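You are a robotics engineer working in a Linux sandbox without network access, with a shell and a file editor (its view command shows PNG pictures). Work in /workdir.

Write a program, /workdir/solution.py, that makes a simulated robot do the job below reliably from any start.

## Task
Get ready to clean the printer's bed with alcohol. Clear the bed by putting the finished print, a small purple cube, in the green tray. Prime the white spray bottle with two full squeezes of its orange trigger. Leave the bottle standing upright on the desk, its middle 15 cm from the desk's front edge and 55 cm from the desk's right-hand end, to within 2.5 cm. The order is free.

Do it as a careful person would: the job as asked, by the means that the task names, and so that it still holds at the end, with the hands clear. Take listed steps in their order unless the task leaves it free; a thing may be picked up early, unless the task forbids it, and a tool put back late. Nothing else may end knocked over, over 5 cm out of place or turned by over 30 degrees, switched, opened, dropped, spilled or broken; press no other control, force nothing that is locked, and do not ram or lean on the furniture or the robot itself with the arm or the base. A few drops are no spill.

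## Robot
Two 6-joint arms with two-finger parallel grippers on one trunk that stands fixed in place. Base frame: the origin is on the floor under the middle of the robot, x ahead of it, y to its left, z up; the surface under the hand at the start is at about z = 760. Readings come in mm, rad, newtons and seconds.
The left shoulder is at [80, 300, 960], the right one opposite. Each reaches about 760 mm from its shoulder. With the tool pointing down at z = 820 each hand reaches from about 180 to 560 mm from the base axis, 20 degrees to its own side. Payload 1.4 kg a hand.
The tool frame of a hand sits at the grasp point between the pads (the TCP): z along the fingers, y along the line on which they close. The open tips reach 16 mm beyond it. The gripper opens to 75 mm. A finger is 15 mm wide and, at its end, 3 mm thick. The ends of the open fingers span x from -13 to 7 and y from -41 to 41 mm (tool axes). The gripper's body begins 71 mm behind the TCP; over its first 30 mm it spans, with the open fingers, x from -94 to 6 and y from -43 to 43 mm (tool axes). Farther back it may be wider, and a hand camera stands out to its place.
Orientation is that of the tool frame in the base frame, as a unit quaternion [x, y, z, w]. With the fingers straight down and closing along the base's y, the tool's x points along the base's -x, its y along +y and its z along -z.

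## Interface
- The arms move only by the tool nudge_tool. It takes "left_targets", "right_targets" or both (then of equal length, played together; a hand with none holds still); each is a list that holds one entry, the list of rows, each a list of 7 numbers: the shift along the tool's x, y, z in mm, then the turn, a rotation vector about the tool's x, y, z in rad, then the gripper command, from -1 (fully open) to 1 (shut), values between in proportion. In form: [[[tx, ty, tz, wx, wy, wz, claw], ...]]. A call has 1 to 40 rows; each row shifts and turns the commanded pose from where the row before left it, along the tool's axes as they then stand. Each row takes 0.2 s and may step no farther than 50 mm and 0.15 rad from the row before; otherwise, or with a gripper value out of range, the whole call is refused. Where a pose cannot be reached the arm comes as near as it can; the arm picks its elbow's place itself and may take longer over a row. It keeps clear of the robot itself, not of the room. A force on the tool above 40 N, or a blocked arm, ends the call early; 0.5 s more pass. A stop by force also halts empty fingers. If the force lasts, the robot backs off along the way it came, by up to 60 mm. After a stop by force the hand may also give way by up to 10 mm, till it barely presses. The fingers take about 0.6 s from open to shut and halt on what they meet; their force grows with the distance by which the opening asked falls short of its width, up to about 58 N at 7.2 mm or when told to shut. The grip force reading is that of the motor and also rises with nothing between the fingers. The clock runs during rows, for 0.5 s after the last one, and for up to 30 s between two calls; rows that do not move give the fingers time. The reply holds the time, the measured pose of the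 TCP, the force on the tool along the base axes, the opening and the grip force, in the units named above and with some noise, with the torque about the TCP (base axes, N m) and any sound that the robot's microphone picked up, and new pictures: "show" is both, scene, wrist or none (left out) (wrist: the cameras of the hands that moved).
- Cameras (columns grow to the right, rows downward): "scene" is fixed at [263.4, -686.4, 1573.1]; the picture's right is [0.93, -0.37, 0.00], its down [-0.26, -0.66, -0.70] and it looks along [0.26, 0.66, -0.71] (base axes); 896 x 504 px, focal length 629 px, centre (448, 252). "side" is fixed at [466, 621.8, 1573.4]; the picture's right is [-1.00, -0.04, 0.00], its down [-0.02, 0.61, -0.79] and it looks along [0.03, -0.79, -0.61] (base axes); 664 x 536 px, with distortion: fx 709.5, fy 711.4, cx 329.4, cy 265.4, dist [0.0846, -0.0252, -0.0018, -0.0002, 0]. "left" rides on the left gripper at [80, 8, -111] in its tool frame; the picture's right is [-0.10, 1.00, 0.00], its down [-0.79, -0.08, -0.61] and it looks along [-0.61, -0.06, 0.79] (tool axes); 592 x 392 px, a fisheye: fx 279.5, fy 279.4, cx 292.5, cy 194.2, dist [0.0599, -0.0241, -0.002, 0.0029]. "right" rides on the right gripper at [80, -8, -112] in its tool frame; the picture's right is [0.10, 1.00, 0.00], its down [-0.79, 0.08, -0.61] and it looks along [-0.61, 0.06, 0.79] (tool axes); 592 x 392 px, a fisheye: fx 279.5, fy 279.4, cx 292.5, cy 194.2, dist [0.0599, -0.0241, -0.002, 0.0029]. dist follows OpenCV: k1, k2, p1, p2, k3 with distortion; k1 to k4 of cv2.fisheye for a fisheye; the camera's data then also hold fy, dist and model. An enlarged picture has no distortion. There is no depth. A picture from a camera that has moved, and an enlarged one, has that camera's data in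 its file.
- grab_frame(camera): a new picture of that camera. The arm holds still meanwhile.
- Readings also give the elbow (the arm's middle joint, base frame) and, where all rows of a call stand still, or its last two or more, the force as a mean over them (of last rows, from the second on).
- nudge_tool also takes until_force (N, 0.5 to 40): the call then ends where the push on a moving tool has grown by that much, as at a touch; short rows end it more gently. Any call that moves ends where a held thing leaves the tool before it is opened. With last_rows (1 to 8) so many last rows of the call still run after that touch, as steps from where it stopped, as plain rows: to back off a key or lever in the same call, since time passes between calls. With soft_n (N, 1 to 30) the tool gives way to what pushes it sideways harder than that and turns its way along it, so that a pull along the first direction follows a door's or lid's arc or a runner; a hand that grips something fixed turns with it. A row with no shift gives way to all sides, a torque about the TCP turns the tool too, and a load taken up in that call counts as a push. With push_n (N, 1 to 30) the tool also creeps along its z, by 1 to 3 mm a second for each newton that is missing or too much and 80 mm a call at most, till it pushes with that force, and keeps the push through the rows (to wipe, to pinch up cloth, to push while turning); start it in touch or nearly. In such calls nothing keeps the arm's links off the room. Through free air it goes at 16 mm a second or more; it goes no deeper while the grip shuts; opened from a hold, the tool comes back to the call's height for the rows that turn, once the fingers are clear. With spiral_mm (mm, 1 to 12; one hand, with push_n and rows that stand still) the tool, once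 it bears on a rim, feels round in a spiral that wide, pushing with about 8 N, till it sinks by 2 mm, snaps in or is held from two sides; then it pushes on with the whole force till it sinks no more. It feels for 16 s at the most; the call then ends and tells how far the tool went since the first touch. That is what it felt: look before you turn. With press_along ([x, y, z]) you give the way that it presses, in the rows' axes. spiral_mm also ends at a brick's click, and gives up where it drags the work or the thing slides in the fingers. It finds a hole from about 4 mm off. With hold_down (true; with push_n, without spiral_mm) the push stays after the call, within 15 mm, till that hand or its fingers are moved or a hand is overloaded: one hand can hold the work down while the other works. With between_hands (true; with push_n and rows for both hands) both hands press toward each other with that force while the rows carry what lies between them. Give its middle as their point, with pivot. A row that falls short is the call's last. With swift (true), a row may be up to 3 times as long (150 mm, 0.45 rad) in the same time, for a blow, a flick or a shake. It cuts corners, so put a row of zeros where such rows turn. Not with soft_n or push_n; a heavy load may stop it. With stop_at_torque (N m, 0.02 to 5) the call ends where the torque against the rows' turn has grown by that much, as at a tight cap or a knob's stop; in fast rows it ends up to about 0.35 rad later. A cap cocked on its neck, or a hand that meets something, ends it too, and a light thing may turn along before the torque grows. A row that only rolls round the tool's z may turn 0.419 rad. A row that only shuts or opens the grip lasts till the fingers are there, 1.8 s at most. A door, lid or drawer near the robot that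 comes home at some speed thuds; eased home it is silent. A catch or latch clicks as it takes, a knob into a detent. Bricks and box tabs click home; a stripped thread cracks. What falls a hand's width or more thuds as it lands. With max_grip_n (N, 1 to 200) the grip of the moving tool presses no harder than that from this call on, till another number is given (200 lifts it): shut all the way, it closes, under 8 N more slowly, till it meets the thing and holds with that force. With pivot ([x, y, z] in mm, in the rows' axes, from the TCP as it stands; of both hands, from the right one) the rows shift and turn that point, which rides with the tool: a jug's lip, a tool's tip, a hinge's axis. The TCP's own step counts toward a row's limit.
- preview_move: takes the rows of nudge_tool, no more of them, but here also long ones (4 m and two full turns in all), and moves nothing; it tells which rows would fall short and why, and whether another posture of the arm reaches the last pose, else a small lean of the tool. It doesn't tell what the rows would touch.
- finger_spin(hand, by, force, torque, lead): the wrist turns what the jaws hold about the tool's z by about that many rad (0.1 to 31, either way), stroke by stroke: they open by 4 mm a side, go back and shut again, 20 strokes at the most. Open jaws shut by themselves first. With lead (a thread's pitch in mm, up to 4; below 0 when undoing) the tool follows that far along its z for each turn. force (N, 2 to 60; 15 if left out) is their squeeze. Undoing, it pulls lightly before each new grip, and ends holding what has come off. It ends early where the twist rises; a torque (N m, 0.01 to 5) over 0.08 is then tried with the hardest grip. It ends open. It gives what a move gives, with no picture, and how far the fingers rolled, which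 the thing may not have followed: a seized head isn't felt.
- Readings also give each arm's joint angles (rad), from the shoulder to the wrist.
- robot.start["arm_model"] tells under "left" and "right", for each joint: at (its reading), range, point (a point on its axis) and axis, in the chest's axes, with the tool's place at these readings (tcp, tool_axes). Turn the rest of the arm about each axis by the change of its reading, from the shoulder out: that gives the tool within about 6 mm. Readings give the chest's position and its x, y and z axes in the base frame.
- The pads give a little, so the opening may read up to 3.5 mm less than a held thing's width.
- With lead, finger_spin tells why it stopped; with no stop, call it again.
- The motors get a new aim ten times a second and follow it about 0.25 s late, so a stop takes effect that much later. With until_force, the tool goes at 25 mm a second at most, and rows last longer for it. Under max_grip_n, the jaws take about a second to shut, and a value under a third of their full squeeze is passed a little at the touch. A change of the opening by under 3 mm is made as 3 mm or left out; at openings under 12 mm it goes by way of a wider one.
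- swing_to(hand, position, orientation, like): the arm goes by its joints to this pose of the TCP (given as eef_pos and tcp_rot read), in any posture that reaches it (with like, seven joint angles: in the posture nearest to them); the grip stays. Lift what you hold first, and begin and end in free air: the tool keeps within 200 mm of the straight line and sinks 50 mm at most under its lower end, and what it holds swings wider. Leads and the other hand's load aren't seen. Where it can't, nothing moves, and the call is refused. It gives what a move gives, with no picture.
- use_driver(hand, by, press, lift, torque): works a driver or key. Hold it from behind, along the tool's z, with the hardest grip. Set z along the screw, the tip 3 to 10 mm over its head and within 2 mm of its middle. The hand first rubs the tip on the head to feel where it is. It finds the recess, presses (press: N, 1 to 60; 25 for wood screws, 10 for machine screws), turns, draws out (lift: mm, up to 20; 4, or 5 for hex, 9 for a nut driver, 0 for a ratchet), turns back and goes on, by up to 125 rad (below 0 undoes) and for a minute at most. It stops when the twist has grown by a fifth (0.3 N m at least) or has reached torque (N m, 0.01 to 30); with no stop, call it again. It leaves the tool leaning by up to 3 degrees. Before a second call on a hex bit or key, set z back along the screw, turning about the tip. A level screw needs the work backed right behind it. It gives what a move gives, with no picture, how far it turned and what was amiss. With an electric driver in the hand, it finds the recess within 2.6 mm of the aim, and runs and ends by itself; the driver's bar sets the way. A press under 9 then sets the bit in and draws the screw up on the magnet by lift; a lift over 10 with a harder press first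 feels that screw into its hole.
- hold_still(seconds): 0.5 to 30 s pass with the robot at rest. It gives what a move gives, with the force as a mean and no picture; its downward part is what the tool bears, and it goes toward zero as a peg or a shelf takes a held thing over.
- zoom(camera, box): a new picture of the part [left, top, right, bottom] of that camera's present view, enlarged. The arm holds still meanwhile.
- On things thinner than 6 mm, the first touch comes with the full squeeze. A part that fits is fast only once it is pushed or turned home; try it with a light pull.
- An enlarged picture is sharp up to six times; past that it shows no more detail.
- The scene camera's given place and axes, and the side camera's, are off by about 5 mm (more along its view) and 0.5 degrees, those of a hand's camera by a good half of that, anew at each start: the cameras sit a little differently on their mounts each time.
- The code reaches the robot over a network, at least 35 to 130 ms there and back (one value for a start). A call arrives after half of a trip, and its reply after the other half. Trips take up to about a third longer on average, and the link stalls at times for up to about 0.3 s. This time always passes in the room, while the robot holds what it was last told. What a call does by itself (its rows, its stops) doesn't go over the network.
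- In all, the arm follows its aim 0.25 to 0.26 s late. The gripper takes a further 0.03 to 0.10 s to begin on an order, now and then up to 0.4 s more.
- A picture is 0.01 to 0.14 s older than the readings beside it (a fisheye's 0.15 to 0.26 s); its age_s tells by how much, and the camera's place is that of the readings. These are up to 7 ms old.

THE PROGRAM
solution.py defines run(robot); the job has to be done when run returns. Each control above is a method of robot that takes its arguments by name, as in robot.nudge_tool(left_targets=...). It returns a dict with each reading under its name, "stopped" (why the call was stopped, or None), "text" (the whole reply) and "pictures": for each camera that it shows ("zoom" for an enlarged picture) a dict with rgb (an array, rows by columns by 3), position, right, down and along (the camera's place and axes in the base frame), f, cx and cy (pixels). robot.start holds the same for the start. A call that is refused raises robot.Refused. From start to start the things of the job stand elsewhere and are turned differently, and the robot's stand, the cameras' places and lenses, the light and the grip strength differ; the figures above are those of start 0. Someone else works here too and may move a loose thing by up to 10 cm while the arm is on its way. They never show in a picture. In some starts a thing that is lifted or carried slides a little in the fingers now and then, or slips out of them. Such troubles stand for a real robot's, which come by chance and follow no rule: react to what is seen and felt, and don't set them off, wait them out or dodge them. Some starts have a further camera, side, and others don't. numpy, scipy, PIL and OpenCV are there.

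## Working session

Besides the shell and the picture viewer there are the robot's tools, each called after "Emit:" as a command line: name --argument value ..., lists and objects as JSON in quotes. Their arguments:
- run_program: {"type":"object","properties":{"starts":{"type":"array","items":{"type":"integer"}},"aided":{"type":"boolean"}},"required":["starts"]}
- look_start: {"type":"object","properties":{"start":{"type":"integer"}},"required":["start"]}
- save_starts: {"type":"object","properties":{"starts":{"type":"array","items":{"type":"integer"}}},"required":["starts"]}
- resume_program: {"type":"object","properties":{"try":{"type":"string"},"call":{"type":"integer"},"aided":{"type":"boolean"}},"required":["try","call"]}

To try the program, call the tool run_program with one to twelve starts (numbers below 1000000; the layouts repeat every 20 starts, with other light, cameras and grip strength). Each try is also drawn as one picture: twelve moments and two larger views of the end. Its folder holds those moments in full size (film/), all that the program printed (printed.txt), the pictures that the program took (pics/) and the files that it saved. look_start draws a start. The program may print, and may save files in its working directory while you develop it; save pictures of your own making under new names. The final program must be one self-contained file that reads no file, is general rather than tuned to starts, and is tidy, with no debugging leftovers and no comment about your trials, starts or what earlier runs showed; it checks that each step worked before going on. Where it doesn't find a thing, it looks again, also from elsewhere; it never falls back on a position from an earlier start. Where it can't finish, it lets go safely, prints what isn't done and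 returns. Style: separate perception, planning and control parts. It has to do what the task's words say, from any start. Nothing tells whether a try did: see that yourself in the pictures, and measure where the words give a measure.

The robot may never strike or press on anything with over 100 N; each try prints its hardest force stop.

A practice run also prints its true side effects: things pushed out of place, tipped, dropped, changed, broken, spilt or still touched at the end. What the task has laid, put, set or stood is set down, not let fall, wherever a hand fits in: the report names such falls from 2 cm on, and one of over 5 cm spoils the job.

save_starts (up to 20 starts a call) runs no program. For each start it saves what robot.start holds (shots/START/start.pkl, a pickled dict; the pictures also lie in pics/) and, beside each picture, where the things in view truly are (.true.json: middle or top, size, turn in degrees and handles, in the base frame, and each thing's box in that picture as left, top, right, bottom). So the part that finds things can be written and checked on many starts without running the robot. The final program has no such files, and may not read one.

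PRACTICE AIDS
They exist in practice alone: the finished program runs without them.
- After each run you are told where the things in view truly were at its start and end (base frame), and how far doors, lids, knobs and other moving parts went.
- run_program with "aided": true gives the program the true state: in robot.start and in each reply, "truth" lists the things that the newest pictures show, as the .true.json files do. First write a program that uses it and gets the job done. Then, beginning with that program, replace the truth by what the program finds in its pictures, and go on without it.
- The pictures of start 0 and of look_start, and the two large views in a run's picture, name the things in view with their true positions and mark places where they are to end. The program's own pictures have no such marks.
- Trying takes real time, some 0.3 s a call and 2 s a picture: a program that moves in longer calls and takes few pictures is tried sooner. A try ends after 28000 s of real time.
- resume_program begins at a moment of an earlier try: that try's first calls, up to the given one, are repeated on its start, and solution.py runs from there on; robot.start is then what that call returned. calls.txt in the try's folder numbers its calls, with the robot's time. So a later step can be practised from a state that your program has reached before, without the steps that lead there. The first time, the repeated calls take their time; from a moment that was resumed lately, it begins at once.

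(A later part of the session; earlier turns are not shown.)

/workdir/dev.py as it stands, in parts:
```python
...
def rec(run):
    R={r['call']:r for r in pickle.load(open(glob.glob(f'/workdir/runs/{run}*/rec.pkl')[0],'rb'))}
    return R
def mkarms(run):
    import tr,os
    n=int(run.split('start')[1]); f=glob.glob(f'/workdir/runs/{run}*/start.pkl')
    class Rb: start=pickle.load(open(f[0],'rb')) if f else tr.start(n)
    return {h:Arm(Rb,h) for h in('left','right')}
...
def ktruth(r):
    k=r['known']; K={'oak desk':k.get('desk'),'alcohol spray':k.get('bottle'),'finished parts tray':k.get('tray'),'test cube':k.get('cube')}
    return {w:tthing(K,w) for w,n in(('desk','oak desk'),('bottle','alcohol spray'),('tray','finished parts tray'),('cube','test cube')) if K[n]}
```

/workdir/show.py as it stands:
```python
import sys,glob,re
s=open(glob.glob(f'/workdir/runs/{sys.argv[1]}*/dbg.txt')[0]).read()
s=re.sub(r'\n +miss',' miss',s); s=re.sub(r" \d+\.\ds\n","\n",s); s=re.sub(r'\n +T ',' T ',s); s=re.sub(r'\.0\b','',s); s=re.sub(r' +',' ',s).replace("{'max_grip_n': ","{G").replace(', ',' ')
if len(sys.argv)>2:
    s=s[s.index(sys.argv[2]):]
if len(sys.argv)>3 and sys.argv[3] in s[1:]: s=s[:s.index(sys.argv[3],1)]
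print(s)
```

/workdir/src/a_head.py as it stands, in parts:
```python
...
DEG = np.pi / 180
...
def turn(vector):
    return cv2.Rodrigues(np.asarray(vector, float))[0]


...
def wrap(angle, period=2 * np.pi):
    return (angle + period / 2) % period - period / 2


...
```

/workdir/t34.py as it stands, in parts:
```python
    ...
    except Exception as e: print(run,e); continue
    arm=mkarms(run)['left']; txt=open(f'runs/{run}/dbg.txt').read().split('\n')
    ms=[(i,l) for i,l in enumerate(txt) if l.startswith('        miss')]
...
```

Emit:
run_program --starts '[7,11,14,15,16,17]' --aided true

```text
start 7: the program ran to its end; ended at 188 s after 114 calls; force stops 0; side effects: none; picture: runs/017_start7/film.png
truly, at the start (base frame, mm): test cube middle [621.0, -213.0, 918.0], turned 126.0 degrees; finished parts tray middle [520.0, -205.0, 775.0], turned -22.0 degrees; alcohol spray trigger middle [486.0, 56.0, 940.0], turned to -0.0 degrees (shut 0.0, open 20.0); alcohol spray middle [486.0, 87.0, 872.0], turned 90.0 degrees; oak desk middle [746.0, 345.0, 380.0], turned -90.0 degrees; printed bracket middle [447.0, -230.0, 782.0], turned -22.0 degrees; printed bracket middle [510.0, -252.0, 782.0], turned -10.0 degrees; test cube middle [458.0, -177.0, 774.0], turned -22.0 degrees; test cube middle [489.0, -197.0, 774.0], turned -5.0 degrees; printed gear middle [472.0, -129.0, 767.0], turned -22.0 degrees; printed gear middle [515.0, -143.0, 767.0], turned -2.0 degrees; front right levelling wheel middle [630.0, -335.0, 875.0], turned to -0.0 degrees (shut -1080.0, open 1080.0); printed gear middle [590.0, -183.0, 767.0], turned 18.0 degrees; front left levelling wheel middle [630.0, -163.0, 875.0], turned to -0.0 degrees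 (shut -1080.0, open 1080.0); printed bracket middle [645.0, 240.0, 778.0], turned -66.0 degrees; test cube middle [660.0, 358.0, 770.0], turned -39.0 degrees
truly, at the end (base frame, mm): test cube middle [536.0, -194.0, 774.0], turned 86.0 degrees; finished parts tray middle [520.0, -205.0, 775.0], turned -22.0 degrees; alcohol spray trigger middle [480.0, -37.0, 940.0], turned to -0.0 degrees (shut 0.0, open 20.0); alcohol spray middle [477.0, -7.0, 872.0], turned 96.0 degrees; oak desk middle [746.0, 345.0, 380.0], turned -90.0 degrees; printed bracket middle [447.0, -230.0, 782.0], turned -22.0 degrees; test cube middle [458.0, -177.0, 774.0], turned -22.0 degrees; test cube middle [489.0, -197.0, 774.0], turned -5.0 degrees; printed gear middle [472.0, -129.0, 767.0], turned -22.0 degrees; printed bracket middle [510.0, -252.0, 782.0], turned -10.0 degrees; printed gear middle [515.0, -143.0, 767.0], turned -2.0 degrees; front left levelling wheel middle [630.0, -163.0, 875.0], turned to -0.0 degrees (shut -1080.0, open 1080.0); front right levelling wheel middle [630.0, -335.0, 875.0], turned to -0.0 degrees (shut -1080.0, open 1080.0); printed gear middle [590.0, -183.0, 767.0], turned 18.0 degrees; printed bracket middle [645.0, 240.0, 778.0], turned -66.0 degrees; build sheet middle [712.0, -249.0, 907.0], turned -90.0 degrees
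truly, parts that move: alcohol spray trigger turns from 0 (shut) to 20 (open) degrees: -0 at the start, -0 to 20 on the way, -0 at the end; front right levelling wheel turns from -1080 (shut) to 1080 (open) degrees: -0 at the start, -0 to -0 on the way, -0 at the end; front left levelling wheel turns from -1080 (shut) to 1080 (open) degrees: -0 at the start, -0 to -0 on the way, -0 at the end; print bed slides from -50 (shut) to 110 (open) mm: 110 at the start, 110 to 110 on the way, 110 at the end; printer start button slides from 0 (shut) to 2 (open) mm: -0 at the start, -0 to -0 on the way, -0 at the end; menu knob turns from 0 (shut) to 280 (open) degrees: 0 at the start, 0 to 0 on the way, 0 at the end; light bar switch turns from -13 (shut) to 13 (open) degrees: 13 at the start, 13 to 13 on the way, 13 at the end
Setback: the left arm was stopped in row 4 (left hand): the held thing left the tool; the commanded pose is now the measured one.
The job is done.

start 11: the program ran to its end; ended at 178 s after 97 calls; force stops 0; side effects: none; picture: runs/017_start11/film.png
truly, at the start (base frame, mm): test cube middle [630.0, -169.0, 918.0], turned 118.0 degrees; finished parts tray middle [417.0, -131.0, 775.0], turned 5.0 degrees; alcohol spray trigger middle [508.0, 121.0, 940.0], turned to -0.0 degrees (shut 0.0, open 20.0); alcohol spray middle [508.0, 152.0, 872.0], turned 90.0 degrees; oak desk middle [746.0, 395.0, 380.0], turned -90.0 degrees; printed bracket middle [364.0, -187.0, 782.0], turned 5.0 degrees; printed bracket middle [429.0, -177.0, 782.0], turned 17.0 degrees; test cube middle [385.0, -138.0, 774.0], turned 22.0 degrees; test cube middle [349.0, -134.0, 774.0], turned 5.0 degrees; front right levelling wheel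 middle [630.0, -285.0, 875.0], turned to -0.0 degrees (shut -1080.0, open 1080.0); printed gear middle [340.0, -86.0, 767.0], turned 5.0 degrees; printed gear middle [384.0, -78.0, 767.0], turned 25.0 degrees; printed gear middle [470.0, -79.0, 767.0], turned 45.0 degrees; printed bracket middle [645.0, 290.0, 778.0], turned -66.0 degrees; front left levelling wheel middle [630.0, -113.0, 875.0], turned to -0.0 degrees (shut -1080.0, open 1080.0); test cube middle [660.0, 408.0, 770.0], turned -39.0 degrees
truly, at the end (base frame, mm): test cube middle [478.0, -142.0, 774.0], turned 114.0 degrees; finished parts tray middle [417.0, -131.0, 775.0], turned 5.0 degrees; alcohol spray trigger middle [473.0, 5.0, 940.0], turned to -0.0 degrees (shut 0.0, open 20.0); alcohol spray middle [476.0, 36.0, 872.0], turned 85.0 degrees; oak desk middle [746.0, 395.0, 380.0], turned -90.0 degrees; printed bracket middle [364.0, -187.0, 782.0], turned 5.0 degrees; test cube middle [349.0, -134.0, 774.0], turned 5.0 degrees; test cube middle [385.0, -138.0, 774.0], turned 22.0 degrees; printed gear middle [340.0, -86.0, 767.0], turned 5.0 degrees; printed bracket middle [429.0, -177.0, 782.0], turned 17.0 degrees; printed gear middle [384.0, -78.0, 767.0], turned 25.0 degrees; printed gear middle [470.0, -79.0, 767.0], turned 45.0 degrees; front left levelling wheel middle [630.0, -113.0, 875.0], turned to -0.0 degrees (shut -1080.0, open 1080.0); front right levelling wheel middle [630.0, -285.0, 875.0], turned to -0.0 degrees (shut -1080.0, open 1080.0); printed bracket middle [645.0, 290.0, 778.0], turned -66.0 degrees; build sheet middle [712.0, -199.0, 907.0], turned -90.0 degrees
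truly, parts that move: alcohol spray trigger turns from 0 (shut) to 20 (open) degrees: -0 at the start, -0 to 20 on the way, -0 at the end; front right levelling wheel turns from -1080 (shut) to 1080 (open) degrees: -0 at the start, -0 to -0 on the way, -0 at the end; front left levelling wheel turns from -1080 (shut) to 1080 (open) degrees: -0 at the start, -0 to -0 on the way, -0 at the end; print bed slides from -50 (shut) to 110 (open) mm: 110 at the start, 110 to 110 on the way, 110 at the end; printer start button slides from 0 (shut) to 2 (open) mm: -0 at the start, -0 to -0 on the way, -0 at the end; menu knob turns from 0 (shut) to 280 (open) degrees: 0 at the start, 0 to 0 on the way, 0 at the end; rear left levelling wheel turns from -1080 (shut) to 1080 (open) degrees: -0 at the start, -0 to -0 on the way, -0 at the end; light bar switch turns from -13 (shut) to 13 (open) degrees: 13 at the start, 13 to 13 on the way, 13 at the end
The job is done.

start 14: the program ran to its end; ended at 184 s after 112 calls; force stops 0; side effects: none; picture: runs/017_start14/film.png
truly, at the start (base frame, mm): test cube middle [713.0, -107.0, 918.0], turned 61.0 degrees; finished parts tray middle [552.0, -188.0, 775.0], turned 69.0 degrees; alcohol spray trigger middle [588.0, 157.0, 940.0], turned to -0.0 degrees (shut 0.0, open 20.0); alcohol spray middle [588.0, 188.0, 872.0], turned 90.0 degrees; oak desk middle [796.0, 445.0, 380.0], turned -90.0 degrees; printed gear middle [477.0, -237.0, 767.0], turned 69.0 degrees; test cube middle [525.0, -250.0, 774.0], turned 69.0 degrees; printed gear middle [490.0, -194.0, 767.0], turned 89.0 degrees; test cube middle [544.0, -219.0, 774.0], turned 86.0 degrees; printed bracket middle [579.0, -260.0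, 782.0], turned 69.0 degrees; printed bracket middle [599.0, -197.0, 782.0], turned 81.0 degrees; printed gear middle [529.0, -118.0, 767.0], turned 109.0 degrees; front right levelling wheel middle [680.0, -235.0, 875.0], turned to -0.0 degrees (shut -1080.0, open 1080.0); printed bracket middle [695.0, 340.0, 778.0], turned -66.0 degrees; test cube middle [710.0, 458.0, 770.0], turned -39.0 degrees; front left levelling wheel middle [680.0, -63.0, 875.0], turned to -0.0 degrees (shut -1080.0, open 1080.0)
truly, at the end (base frame, mm): test cube middle [588.0, -138.0, 774.0], turned 91.0 degrees; finished parts tray middle [552.0, -188.0, 775.0], turned 69.0 degrees; alcohol spray trigger middle [521.0, 51.0, 940.0], turned to -0.0 degrees (shut 0.0, open 20.0); alcohol spray middle [525.0, 81.0, 872.0], turned 82.0 degrees; oak desk middle [796.0, 445.0, 380.0], turned -90.0 degrees; printed gear middle [490.0, -194.0, 767.0], turned 89.0 degrees; printed gear middle [477.0, -237.0, 767.0], turned 69.0 degrees; printed gear middle [529.0, -118.0, 767.0], turned 109.0 degrees; test cube middle [525.0, -250.0, 774.0], turned 69.0 degrees; test cube middle [544.0, -219.0, 774.0], turned 86.0 degrees; printed bracket middle [599.0, -197.0, 782.0], turned 81.0 degrees; printed bracket middle [579.0, -260.0, 782.0], turned 69.0 degrees; front left levelling wheel middle [680.0, -63.0, 875.0], turned to -0.0 degrees (shut -1080.0, open 1080.0); front right levelling wheel middle [680.0, -235.0, 875.0], turned to -0.0 degrees (shut -1080.0, open 1080.0); build sheet middle [762.0, -149.0, 907.0], turned -90.0 degrees; print bed middle [765.0, -149.0, 896.0], slid to 110.0 (shut -50.0, open 110.0)
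truly, parts that move: alcohol spray trigger turns from 0 (shut) to 20 (open) degrees: -0 at the start, -0 to 20 on the way, -0 at the end; front right levelling wheel turns from -1080 (shut) to 1080 (open) degrees: -0 at the start, -0 to -0 on the way, -0 at the end; front left levelling wheel turns from -1080 (shut) to 1080 (open) degrees: -0 at the start, -0 to -0 on the way, -0 at the end; print bed slides from -50 (shut) to 110 (open) mm: 110 at the start, 110 to 110 on the way, 110 at the end; printer start button slides from 0 (shut) to 2 (open) mm: -0 at the start, -0 to -0 on the way, -0 at the end; menu knob turns from 0 (shut) to 280 (open) degrees: 0 at the start, 0 to 0 on the way, 0 at the end; rear left levelling wheel turns from -1080 (shut) to 1080 (open) degrees: -0 at the start, -0 to -0 on the way, -0 at the end; left hot end fan turns from 0 (shut) to 360 (open) degrees: 0 at the start, 0 to 0 on the way, 0 at the end
Setback: the cube has moved as the hand came near.
The job is done.

start 15: the program ran to its end; ended at 181 s after 114 calls; force stops 0; side effects: none; picture: runs/017_start15/film.png
truly, at the start (base frame, mm): test cube middle [738.0, -161.0, 918.0], turned -74.0 degrees; finished parts tray middle [646.0, -202.0, 775.0], turned -110.0 degrees; alcohol spray trigger middle [584.0, 165.0, 940.0], turned to -0.0 degrees (shut 0.0, open 20.0); alcohol spray middle [584.0, 196.0, 872.0], turned 90.0 degrees; oak desk middle [846.0, 395.0, 380.0], turned -90.0 degrees; printed bracket middle [599.0, -194.0, 782.0], turned -98.0 degrees; printed gear middle [671.0, -271.0, 767.0], turned -70.0 degrees; printed bracket middle [617.0, -130.0, 782.0], turned -110.0 degrees; test cube middle [653.0, -171.0, 774.0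], turned -93.0 degrees; front right levelling wheel middle [730.0, -285.0, 875.0], turned to -0.0 degrees (shut -1080.0, open 1080.0); test cube middle [672.0, -139.0, 774.0], turned -110.0 degrees; printed gear middle [708.0, -194.0, 767.0], turned -90.0 degrees; printed bracket middle [745.0, 290.0, 778.0], turned -66.0 degrees; printed gear middle [719.0, -151.0, 767.0], turned -110.0 degrees; front left levelling wheel middle [730.0, -113.0, 875.0], turned to -0.0 degrees (shut -1080.0, open 1080.0); test cube middle [760.0, 408.0, 770.0], turned -39.0 degrees
truly, at the end (base frame, mm): test cube middle [612.0, -249.0, 774.0], turned -39.0 degrees; finished parts tray middle [646.0, -202.0, 775.0], turned -110.0 degrees; alcohol spray trigger middle [580.0, 5.0, 940.0], turned to -0.0 degrees (shut 0.0, open 20.0); alcohol spray middle [580.0, 35.0, 872.0], turned 91.0 degrees; oak desk middle [846.0, 395.0, 380.0], turned -90.0 degrees; printed bracket middle [599.0, -194.0, 782.0], turned -98.0 degrees; printed bracket middle [617.0, -130.0, 782.0], turned -110.0 degrees; test cube middle [653.0, -171.0, 774.0], turned -93.0 degrees; front left levelling wheel middle [730.0, -113.0, 875.0], turned to 0.0 degrees (shut -1080.0, open 1080.0); test cube middle [672.0, -139.0, 774.0], turned -110.0 degrees; front right levelling wheel middle [730.0, -285.0, 875.0], turned to 0.0 degrees (shut -1080.0, open 1080.0); printed gear middle [671.0, -271.0, 767.0], turned -70.0 degrees; printed gear middle [708.0, -194.0, 767.0], turned -90.0 degrees; printed gear middle [719.0, -151.0, 767.0], turned -110.0 degrees; build sheet middle [811.0, -199.0, 907.0], turned -90.0 degrees; print bed middle [815.0, -199.0, 896.0], slid to 110.0 (shut -50.0, open 110.0)
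truly, parts that move: alcohol spray trigger turns from 0 (shut) to 20 (open) degrees: -0 at the start, -0 to 20 on the way, -0 at the end; front right levelling wheel turns from -1080 (shut) to 1080 (open) degrees: -0 at the start, -0 to -0 on the way, 0 at the end; front left levelling wheel turns from -1080 (shut) to 1080 (open) degrees: -0 at the start, -0 to -0 on the way, 0 at the end; print bed slides from -50 (shut) to 110 (open) mm: 110 at the start, 110 to 110 on the way, 110 at the end; printer start button slides from 0 (shut) to 2 (open) mm: -0 at the start, -0 to -0 on the way, -0 at the end; menu knob turns from 0 (shut) to 280 (open) degrees: 0 at the start, 0 to 0 on the way, 0 at the end; rear left levelling wheel turns from -1080 (shut) to 1080 (open) degrees: -0 at the start, -0 to -0 on the way, -0 at the end; light bar switch turns from -13 (shut) to 13 (open) degrees: 13 at the start, 13 to 13 on the way, 13 at the end
Setback: the cube has moved as the hand came near.
The job is done.

start 16: the program ran to its end; ended at 175 s after 104 calls; force stops 0; side effects: none; picture: runs/017_start16/film.png
truly, at the start (base frame, mm): test cube middle [628.0, -103.0, 918.0], turned -93.0 degrees; finished parts tray middle [486.0, -283.0, 775.0], turned -153.0 degrees; alcohol spray trigger middle [602.0, 160.0, 940.0], turned to -0.0 degrees (shut 0.0, open 20.0); alcohol spray middle [602.0, 191.0, 872.0], turned 90.0 degrees; oak desk middle [746.0, 395.0, 380.0], turned -90.0 degrees; printed gear middle [456.0, -351.0, 767.0], turned -113.0 degrees; printed bracket middle [458.0, -245.0, 782.0], turned -141.0 degrees; test cube middle [513.0, -265.0, 774.0], turned -136.0 degrees; printed gear middle [536.0, -320.0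, 767.0], turned -133.0 degrees; printed bracket middle [515.0, -211.0, 782.0], turned -153.0 degrees; test cube middle [548.0, -255.0, 774.0], turned -153.0 degrees; printed gear middle [575.0, -297.0, 767.0], turned -153.0 degrees; front right levelling wheel middle [630.0, -285.0, 875.0], turned to -0.0 degrees (shut -1080.0, open 1080.0); printed bracket middle [645.0, 290.0, 778.0], turned -66.0 degrees; front left levelling wheel middle [630.0, -113.0, 875.0], turned to -0.0 degrees (shut -1080.0, open 1080.0); test cube middle [660.0, 408.0, 770.0], turned -39.0 degrees
truly, at the end (base frame, mm): test cube middle [415.0, -285.0, 774.0], turned -58.0 degrees; finished parts tray middle [486.0, -283.0, 775.0], turned -153.0 degrees; alcohol spray trigger middle [477.0, 4.0, 940.0], turned to -0.0 degrees (shut 0.0, open 20.0); alcohol spray middle [481.0, 35.0, 872.0], turned 83.0 degrees; oak desk middle [746.0, 395.0, 380.0], turned -90.0 degrees; printed bracket middle [458.0, -245.0, 782.0], turned -141.0 degrees; printed bracket middle [515.0, -211.0, 782.0], turned -153.0 degrees; test cube middle [513.0, -265.0, 774.0], turned -136.0 degrees; printed gear middle [456.0, -351.0, 767.0], turned -113.0 degrees; test cube middle [548.0, -255.0, 774.0], turned -153.0 degrees; front left levelling wheel middle [630.0, -113.0, 875.0], turned to 0.0 degrees (shut -1080.0, open 1080.0); printed gear middle [536.0, -320.0, 767.0], turned -133.0 degrees; front right levelling wheel middle [630.0, -285.0, 875.0], turned to 0.0 degrees (shut -1080.0, open 1080.0); printed gear middle [575.0, -296.0, 767.0], turned -153.0 degrees; printed bracket middle [645.0, 290.0, 778.0], turned -66.0 degrees; build sheet middle [712.0, -199.0, 907.0], turned -90.0 degrees
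truly, parts that move: alcohol spray trigger turns from 0 (shut) to 20 (open) degrees: -0 at the start, -0 to 20 on the way, -0 at the end; front right levelling wheel turns from -1080 (shut) to 1080 (open) degrees: -0 at the start, -0 to -0 on the way, 0 at the end; front left levelling wheel turns from -1080 (shut) to 1080 (open) degrees: -0 at the start, -0 to -0 on the way, 0 at the end; print bed slides from -50 (shut) to 110 (open) mm: 110 at the start, 110 to 110 on the way, 110 at the end; printer start button slides from 0 (shut) to 2 (open) mm: -0 at the start, -0 to -0 on the way, -0 at the end; menu knob turns from 0 (shut) to 280 (open) degrees: 0 at the start, 0 to 0 on the way, 0 at the end; left hot end fan turns from 0 (shut) to 360 (open) degrees: 0 at the start, 0 to 0 on the way, 0 at the end; rear left levelling wheel turns from -1080 (shut) to 1080 (open) degrees: -0 at the start, -0 to -0 on the way, 0 at the end
The job is done.

start 17: the program ran to its end; ended at 223 s after 138 calls; force stops 0; side effects: none; picture: runs/017_start17/film.png
truly, at the start (base frame, mm): test cube middle [681.0, -171.0, 918.0], turned 3.0 degrees; finished parts tray middle [476.0, -195.0, 775.0], turned 30.0 degrees; alcohol spray trigger middle [616.0, 8.0, 940.0], turned to -0.0 degrees (shut 0.0, open 20.0); alcohol spray middle [616.0, 39.0, 872.0], turned 90.0 degrees; oak desk middle [796.0, 345.0, 380.0], turned -90.0 degrees; printed bracket middle [452.0, -268.0, 782.0], turned 30.0 degrees; test cube middle [416.0, -227.0, 774.0], turned 30.0 degrees; test cube middle [450.0, -215.0, 774.0], turned 47.0 degrees; printed gear middle [387.0, -187.0, 767.0], turned 30.0 degrees; printed bracket middle [507.0, -231.0, 782.0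], turned 42.0 degrees; printed gear middle [424.0, -161.0, 767.0], turned 50.0 degrees; printed gear middle [501.0, -126.0, 767.0], turned 70.0 degrees; front right levelling wheel middle [680.0, -335.0, 875.0], turned to -0.0 degrees (shut -1080.0, open 1080.0); front left levelling wheel middle [680.0, -163.0, 875.0], turned to -0.0 degrees (shut -1080.0, open 1080.0); printed bracket middle [695.0, 240.0, 778.0], turned -66.0 degrees; test cube middle [710.0, 358.0, 770.0], turned -39.0 degrees
truly, at the end (base frame, mm): test cube middle [534.0, -183.0, 774.0], turned 60.0 degrees; finished parts tray middle [476.0, -195.0, 775.0], turned 30.0 degrees; alcohol spray trigger middle [527.0, -41.0, 940.0], turned to -0.0 degrees (shut 0.0, open 20.0); alcohol spray middle [527.0, -10.0, 872.0], turned 89.0 degrees; oak desk middle [796.0, 345.0, 380.0], turned -90.0 degrees; test cube middle [416.0, -227.0, 774.0], turned 30.0 degrees; printed gear middle [387.0, -187.0, 767.0], turned 30.0 degrees; test cube middle [450.0, -215.0, 774.0], turned 47.0 degrees; printed bracket middle [452.0, -268.0, 782.0], turned 30.0 degrees; printed gear middle [424.0, -161.0, 767.0], turned 50.0 degrees; printed bracket middle [507.0, -231.0, 782.0], turned 42.0 degrees; printed gear middle [501.0, -126.0, 767.0], turned 70.0 degrees; front left levelling wheel middle [680.0, -163.0, 875.0], turned to -0.0 degrees (shut -1080.0, open 1080.0); front right levelling wheel middle [680.0, -335.0, 875.0], turned to -0.0 degrees (shut -1080.0, open 1080.0); build sheet middle [762.0, -249.0, 907.0], turned -90.0 degrees; print bed middle [765.0, -249.0, 896.0], slid to 110.0 (shut -50.0, open 110.0)
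truly, parts that move: alcohol spray trigger turns from 0 (shut) to 20 (open) degrees: -0 at the start, -0 to 20 on the way, -0 at the end; front right levelling wheel turns from -1080 (shut) to 1080 (open) degrees: -0 at the start, -0 to -0 on the way, -0 at the end; front left levelling wheel turns from -1080 (shut) to 1080 (open) degrees: -0 at the start, -0 to -0 on the way, -0 at the end; print bed slides from -50 (shut) to 110 (open) mm: 110 at the start, 110 to 110 on the way, 110 at the end; printer start button slides from 0 (shut) to 2 (open) mm: -0 at the start, -0 to -0 on the way, -0 at the end; menu knob turns from 0 (shut) to 280 (open) degrees: 0 at the start, 0 to 0 on the way, 0 at the end; rear left levelling wheel turns from -1080 (shut) to 1080 (open) degrees: -0 at the start, -0 to -0 on the way, -0 at the end; left hot end fan turns from 0 (shut) to 360 (open) degrees: 0 at the start, 0 to 0 on the way, 0 at the end
Setback: the left arm was stopped in row 2 (left hand): the arm was blocked; the commanded pose is now the measured one.
The job is done.
```

```bash
cd /workdir && cat > sq.sh <<'E'
#!/bin/bash
for r in "$@"; do echo "#### $r"; python show.py $r "== prime_bottle" "== place_bottle" | sed 's/ sag ([^)]*)//; s/ E([^)]*)([^)]*)//; s/ d(0 0 0)//; s/{G200}//' | grep -B4 -A3 "heard\|stopped\|SETB" | grep -v "^--\|== squeeze" | cut -c1-190; done
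E
chmod +x sq.sh; ./sq.sh 017_start7 017_start11 017_start14 017_start15 017_start16 017_start17
```

```text
#### 017_start7
 44 77.7 l n4 d(24 -1 -2) -> (482.4 78.5 913.4) y-4 p4 F(-4 2 1) w75.1 g0 T bottle [487 87 872] 89 tilt 0 miss (-2 -0.6 -1.3) T bottle [487 87 873] 89 tilt 0
 [45] again bottle(485 95 760) y269 m0.75 err(-2 -1 -1) y0 axis(-22.4 16.1 -0.3)
 46 80 l n2 -> (482.8 79.3 913.3) y-4 p4 F(-3 3 1) w63.3 g0.8  T bottle [486 87 872] 89 tilt 0
 47 82 l n4 -> (483.3 86.2 909.5) y-4 p5 F(-0 -0 -1) w35.5 g0.4  stopped in row 4 (left hand): the held thing left the tool; the commanded pose is now the measured one heard: click T bottle 
 48 swing [483.30000000007067 86.1999999999428 909.4999999999898] [483.3 85.4 909] T bottle [492 69 873] 104 tilt 1
!! SETBACK squeeze the left arm was stopped in row 4 (left hand): the held thing left the tool; the commanded pose is now the measured one
 49 84.4 l n4 -> (483.1 85.8 908.8) y-4 p5 F(1 1 -0) w74.7 g0  T bottle [490 70 873] 104 tilt 1
 50 86.4 l n7 d(-63 2 4) -> (421 88.3 908.5) y-4 p5 F(4 -3 -5) w74.7 g0 T bottle [489 69 872] 104 tilt 0 miss (-0.1 -1.5 0.2) 
!! SETBACK prime_bottle the left arm was stopped in row 4 (left hand): the held thing left the tool; the commanded pose is now the measured one
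== prime_bottle
 51 87.3 l n2 -> (421 88.3 908.4) y-4 p5 F(3 -1 -2) w74.7 g0  
 [51] plan_path (379 128 956) (337 167 1006) c24 m37
 60 103.3 l n4 d(24 4 3) -> (486.8 62.1 914.3) y10 p4 F(-4 2 2) w74.7 g0 T bottle [490 70 873] 102 tilt 1 miss (-0.5 0.4 -0.3) 
 [61] again bottle(482 77 760) y283 m0.69 err(-6 -2 -1) y1 axis(-21 15.5 -0.8)
 62 105.5 l n2 -> (487.2 62.3 914.5) y10 p4 F(-3 2 2) w62.9 g2.3  T bottle [489 70 872] 102 tilt 0
 63 107 l n4 -> (487.4 64.2 913.9) y11 p5 F(-2 0 1) w52.2 g59  heard: click T trig 20 T bottle [490 67 873] 102 tilt 1
 64 109 l n4 -> (487.7 62.9 914) y10 p5 F(-3 2 2) w63.6 g0.3  T trig -0 T bottle [489 69 873] 99 tilt 0
 65 110.1 l n2 -> (487.5 61.9 912.8) y10 p5 F(-2 0 1) w75.1 g0  T bottle [488 69 872] 97 tilt 0
 [66] again bottle(481 76 760) y279 m0.70 err(-6 -2 0) y2 axis(-22.8 15.6 -3.5)
 67 112.3 l n2 -> (487.9 62.3 912.8) y10 p5 F(-2 1 0) w62.9 g0.1  
 68 113.9 l n4 -> (487.8 64.8 912) y10 p5 F(-1 0 1) w51.4 g53.2  heard: click T trig 20 T bottle [488 66 873] 97 tilt 1
 69 115.5 l n4 -> (488.2 62.4 912.8) y10 p5 F(-0 1 0) w62.5 g0  T trig -0 T bottle [488 68 873] 97 tilt 1
 70 116.7 l n2 -> (488.3 62.1 913.2) y10 p5 F(-1 1 1) w74.7 g0.1  T bottle [488 66 873] 96 tilt 1
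 71 118 l n4 -> (488.3 62.1 913.2) y10 p5 F(-1 1 1) w74.7 g0.1  
#### 017_start11
 45 92.6 l n4 d(24 0 -1) -> (501.3 141.6 918.1) y-1 p3 F(-4 2 2) w75 g0 miss (-1 0.1 -1.4) 
 [46] again bottle(504 159 760) y268 m0.66 err(-4 -3 -0) y-1 axis(-22.3 15.9 -0.4)
 47 94.9 l n2 -> (502.6 141.9 917.3) y-1 p4 F(-3 1 1) w63.1 g0.4  
 48 96.7 l n4 -> (502.3 143.4 916.2) y-0 p4 F(-2 0 1) w51.9 g51.9  heard: click T trig 20 T bottle [508 149 873] 89 tilt 0
 49 98.5 l n4 -> (502.7 141.6 917.3) y-1 p4 F(-2 1 1) w62.7 g1.6  T trig -0 T bottle [508 151 872] 88 tilt 0
 50 99.8 l n2 -> (502.6 141.1 917.2) y-1 p4 F(-2 -1 0) w74.8 g0  T bottle [507 152 872] 87 tilt 0
 [51] again bottle(505 158 760) y265 m0.65 err(-3 -4 -0) y-2 axis(-24.2 15.8 -2.2)
 52 102.1 l n2 -> (502.6 141.4 917.1) y-1 p4 F(-1 1 1) w62.9 g0.5  
 53 103.6 l n4 -> (502.5 143.4 916.8) y-0 p4 F(-1 0 1) w51.7 g41.4  heard: click T trig 20 T bottle [507 148 873] 87 tilt 1
 54 105.2 l n4 -> (502.9 141 917.9) y-1 p4 F(-2 0 1) w63.4 g0.4  T trig -0 T bottle [507 150 873] 86 tilt 1
 55 106.5 l n2 -> (502.9 140.4 917.5) y-1 p4 F(-2 1 1) w75 g0  T bottle [507 148 872] 85 tilt 0
 56 107.9 l n4 -> (502.9 140.5 917.5) y-1 p4 F(-1 0 2) w75 g0.1  T bottle [507 149 872] 85 tilt 0
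#### 017_start14
 57 97.7 l n4 d(25 3 -1) -> (582.4 178.2 920.4) y3 p3 F(-4 1 2) w75 g0.1 miss (-0.5 0.1 0.3) 
 [58] again bottle(583 196 760) y269 m0.74 err(-5 -2 -0) y-1 axis(-20 15.7 -1)
 59 99.6 l n2 -> (583.5 178.6 918.9) y3 p3 F(-4 -0 2) w63 g0.1  
 60 101.3 l n4 -> (583.8 180.2 918.7) y3 p3 F(-2 0 1) w51.5 g56.6  heard: click T trig 20 T bottle [588 184 873] 89 tilt 1
 61 102.7 l n4 -> (584.1 178.4 919.3) y2 p3 F(-2 0 2) w62.8 g0.5  T trig -0 T bottle [588 186 873] 88 tilt 1
 62 103.8 l n2 -> (583.9 177.9 919.1) y2 p3 F(-1 1 1) w74.8 g0.1  T bottle [588 184 872] 87 tilt 0
 [63] again bottle(582 191 760) y266 m0.60 err(-6 -2 0) y-1 axis(-21 11.5 -2.5)
 64 105.8 l n2 d(-2 -6 -1) -> (582.6 174.6 918.2) y2 p4 F(-0 1 0) w74.8 g0.1 T bottle [587 184 872] 86 tilt 0 miss (0.5 0.6 -1.1) 
 65 106.9 l n2 -> (582 173 918.4) y3 p3 F(-2 2 2) w62.8 g0.1  
 66 108.7 l n4 -> (582 175.7 917.2) y3 p4 F(-2 -0 1) w51.2 g56.1  heard: click T trig 20 T bottle [587 181 873] 85 tilt 0
 67 110.1 l n4 -> (581.8 173.7 917.3) y3 p4 F(-2 0 1) w63.4 g0.8  T trig -0 T bottle [587 181 874] 86 tilt 2
 68 111.2 l n2 -> (582 172.9 916.9) y2 p4 F(-1 1 1) w75 g0  T bottle [586 177 872] 85 tilt 0
 69 112.6 l n4 -> (582 172.9 917) y2 p4 F(-2 0 0) w75 g0  
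#### 017_start15
 58 93.6 l n4 d(23 -1 0) -> (582.3 187.8 912.2) y2 p5 F(-4 1 2) w75.2 g0 miss (-0.5 0.3 1.2) 
 [59] again bottle(582 205 760) y269 m0.73 err(-2 -0 -0) y-1 axis(-20.3 14.4 -0.4)
 60 95.8 l n2 -> (582.7 187.5 912.3) y2 p5 F(-3 1 1) w63.2 g1.7  
 61 97.5 l n4 -> (583 190.1 911.2) y3 p5 F(-3 0 2) w52 g49.8  heard: click T trig 20 T bottle [584 193 872] 90 tilt 0
 62 98.9 l n4 -> (583.1 188.4 910.9) y2 p5 F(-3 1 2) w62.8 g1  T trig -0 T bottle [584 196 872] 90 tilt 0
 63 100.1 l n2 -> (583.1 188.1 910.9) y2 p5 F(-2 2 1) w74.8 g0  
 [64] again bottle(582 206 760) y269 m0.69 err(-2 0 -0) y-1 axis(-21.5 14.7 -1.3)
 65 102.2 l n2 -> (583.2 188.4 910.9) y2 p5 F(-2 0 2) w63.2 g0.6  
 66 103.9 l n4 -> (583.4 190.5 910.4) y3 p5 F(-2 -0 2) w52 g49.1  heard: click T trig 20 T bottle [584 194 873] 90 tilt 0
 67 105.5 l n4 -> (583.6 188.2 910.2) y2 p5 F(-2 -1 2) w62.8 g1.5  T trig -0 T bottle [584 196 872] 89 tilt 0
 68 106.8 l n2 -> (583.6 188 910.2) y2 p5 F(-1 -1 1) w74.8 g0  
 69 108.1 l n4 -> (583.6 188 910.2) y2 p5 F(-1 0 2) w74.8 g0.2  
#### 017_start16
 46 81.7 l n4 d(24 0 -0) -> (601.8 185 909.9) y-1 p5 F(-5 0 2) w75 g0.2 miss (-0.9 -0.5 -1.5) 
 [47] again bottle(599 201 760) y269 m0.64 err(-3 0 0) y-0 axis(-22 15.8 -1.3)
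 48 84.2 l n2 -> (602.3 185 910) y-1 p5 F(-2 -0 2) w63 g0.2  
 49 85.8 l n4 -> (602.9 187.8 909.7) y-1 p5 F(-4 0 2) w51.8 g51.4  heard: click T trig 20 T bottle [602 188 873] 90 tilt 1
 50 87.4 l n4 -> (602.7 184.3 909.2) y-1 p5 F(-2 1 0) w63.4 g0.7  T trig -0 T bottle [601 189 873] 88 tilt 1
 51 88.6 l n2 -> (602.8 184.6 908.8) y-1 p5 F(-2 0 1) w75 g0.1  T bottle [601 188 872] 87 tilt 0
 [52] again bottle(599 199 760) y267 m0.65 err(-3 1 0) y-0 axis(-23.8 13.9 -2.9)
 53 90.8 l n2 -> (603.1 183.9 909.3) y-1 p5 F(-3 0 2) w63.2 g0  T bottle [601 189 873] 87 tilt 0
 54 92.5 l n4 -> (603.4 187.4 909.2) y-1 p5 F(-3 1 0) w51.2 g51.6  heard: click T trig 20 T bottle [601 186 873] 88 tilt 2
 55 93.9 l n4 -> (603.6 184.8 909.5) y-1 p5 F(-2 1 0) w63.4 g0.1  T trig -0 T bottle [601 188 874] 87 tilt 2
 56 95.2 l n2 -> (603.3 184.2 909.3) y-1 p5 F(-1 1 2) w75 g0.1  T bottle [601 184 873] 86 tilt 1
 57 96.6 l n4 -> (603.2 184.1 909.3) y-2 p5 F(-1 -0 2) w75 g0.1  
#### 017_start17
 53 86.3 l n4 d(24 1 -0) -> (615.4 30.5 912.6) y3 p5 F(-4 2 2) w75 g0.1 miss (-0.9 -0.5 0.3) 
 [54] again bottle(611 48 760) y269 m0.75 err(-5 -1 0) y-1 axis(-20.1 15.5 -0.2)
 55 88.5 l n2 -> (615.8 30.8 912.6) y3 p5 F(-5 2 2) w63.2 g0.8  T bottle [616 38 872] 90 tilt 0
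 56 90.2 l n4 -> (616.6 33 912.3) y4 p5 F(-1 1 2) w51.6 g44.7  heard: click T trig 20 T bottle [617 35 873] 90 tilt 1
 57 91.8 l n4 -> (616.1 31.1 912.2) y3 p5 F(-3 2 1) w63.2 g0.6  T trig -0 T bottle [617 38 873] 89 tilt 1
 58 93 l n2 -> (616.3 31 911.7) y3 p5 F(-2 1 1) w75 g0  T bottle [616 35 872] 89 tilt 0
 [59] again bottle(611 44 760) y268 m0.68 err(-5 -0 0) y-1 axis(-20.8 11.5 -1.7)
 60 95 l n2 d(-2 -6 0) -> (616.3 27.8 912.5) y3 p5 F(-4 3 2) w75 g0.1 miss (0.5 0.9 0.5) 
 61 96.3 l n2 -> (615.3 25.8 911.1) y3 p5 F(-2 1 0) w63.2 g0.4  
 62 98.1 l n4 -> (615.2 28.1 910.4) y4 p6 F(-2 2 2) w51.4 g41.4  heard: click T trig 20 T bottle [616 32 873] 88 tilt 1
 63 99.7 l n4 -> (615.2 26.4 910.7) y4 p5 F(-2 2 1) w63.2 g0.1  T trig -0 T bottle [616 34 873] 89 tilt 1
 64 100.9 l n2 -> (615.1 26 910.6) y4 p5 F(-1 1 2) w75 g0  T bottle [616 32 872] 89 tilt 0
 65 102.3 l n4 -> (615.2 26 910.6) y4 p5 F(-2 2 0) w75 g0  
```

```bash
cd /workdir && cat > t36.py <<'E'
from dev import *
import sys,re
# relative pose of hand and bottle at the look before each squeeze
for run in sys.argv[1:]:
    R=rec(run); arms=mkarms(run); txt=open(f'runs/{run}/dbg.txt').read()
    seg=txt[txt.index('== prime_bottle'):]; seg=seg[:seg.index('== place_bottle')] if '== place_bottle' in seg else seg
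    for m in re.finditer(r'\[(\d+)\] again bottle\((\S+) (\S+) (\S+)\) y(\S+) m(\S+) .*? E\((\S+) (\S+) (\S+)\)\((\S+) (\S+) (\S+)\) axis\((\S+) (\S+) (\S+)\)',seg):
        n=int(m[1]); ax=np.array([float(m[i]) for i in(13,14,15)])
        if ax[2]>8: continue
        r=R[n]; A=turn(np.array([float(m[i]) for i in(7,8,9)])*DEG)@Rotation.from_quat(r['left_tcp_rot']).as_matrix()
        T=ktruth(r)['bottle']; yaw=np.arctan2(-A[0,1],A[1,1])/DEG
        w=[R[k]['left_gripper_width'] for k in range(n,n+5) if k in R and 'click' in str(R[k].get('heard'))]
        print(run,n,'axis',ax,'swerve %.1f'%wrap((yaw-90)*DEG-T.yaw).__truediv__(DEG),'left-up roll %.1f'%(np.arcsin(A[2,1])/DEG),'pitch %.1f'%(np.arcsin(-A[2,2])/DEG),'w',w, 'mount',arms['left'].mount.round(1))
E
python t36.py 017_start7 017_start11 017_start14 017_start15 017_start16 017_start17
```

```text
017_start7 45 axis [-22.4  16.1  -0.3] swerve -3.4 left-up roll 0.1 pitch 4.2 w [35.5] mount [ 1.5 -1.  -4. ]
017_start7 61 axis [-21.   15.5  -0.8] swerve -0.6 left-up roll 0.1 pitch 3.8 w [52.2] mount [ 1.5 -1.  -4. ]
017_start7 66 axis [-22.8  15.6  -3.5] swerve 4.3 left-up roll 0.2 pitch 4.3 w [51.4] mount [ 1.5 -1.  -4. ]
017_start11 46 axis [-22.3  15.9  -0.4] swerve -0.9 left-up roll -0.1 pitch 4.2 w [51.9] mount [ 0.8 -0.3 -0. ]
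017_start11 51 axis [-24.2  15.8  -2.2] swerve 1.0 left-up roll 0.2 pitch 4.9 w [51.7] mount [ 0.8 -0.3 -0. ]
017_start14 58 axis [-20.   15.7  -1. ] swerve 1.2 left-up roll -0.1 pitch 4.2 w [51.5] mount [ 0.1 -0.4  3.2]
017_start14 63 axis [-21.   11.5  -2.5] swerve 3.7 left-up roll 0.4 pitch 3.9 w [51.2] mount [ 0.1 -0.4  3.2]
017_start15 59 axis [-20.3  14.4  -0.4] swerve 1.3 left-up roll -0.4 pitch 4.2 w [52.0] mount [-1.8  0.9  1.9]
017_start15 64 axis [-21.5  14.7  -1.3] swerve 1.1 left-up roll 0.1 pitch 4.3 w [52.0] mount [-1.8  0.9  1.9]
017_start16 47 axis [-22.   15.8  -1.3] swerve 0.3 left-up roll 0.1 pitch 4.1 w [51.8] mount [-0.9 -0.2 -0.2]
017_start16 52 axis [-23.8  13.9  -2.9] swerve 1.6 left-up roll 0.1 pitch 4.5 w [51.2] mount [-0.9 -0.2 -0.2]
017_start17 54 axis [-20.1  15.5  -0.2] swerve 2.1 left-up roll -0.1 pitch 3.8 w [51.6] mount [-2.6  1.2  1.3]
017_start17 59 axis [-20.8  11.5  -1.7] swerve 2.7 left-up roll 1.1 pitch 4.1 w [51.4] mount [-2.6  1.2  1.3]
```

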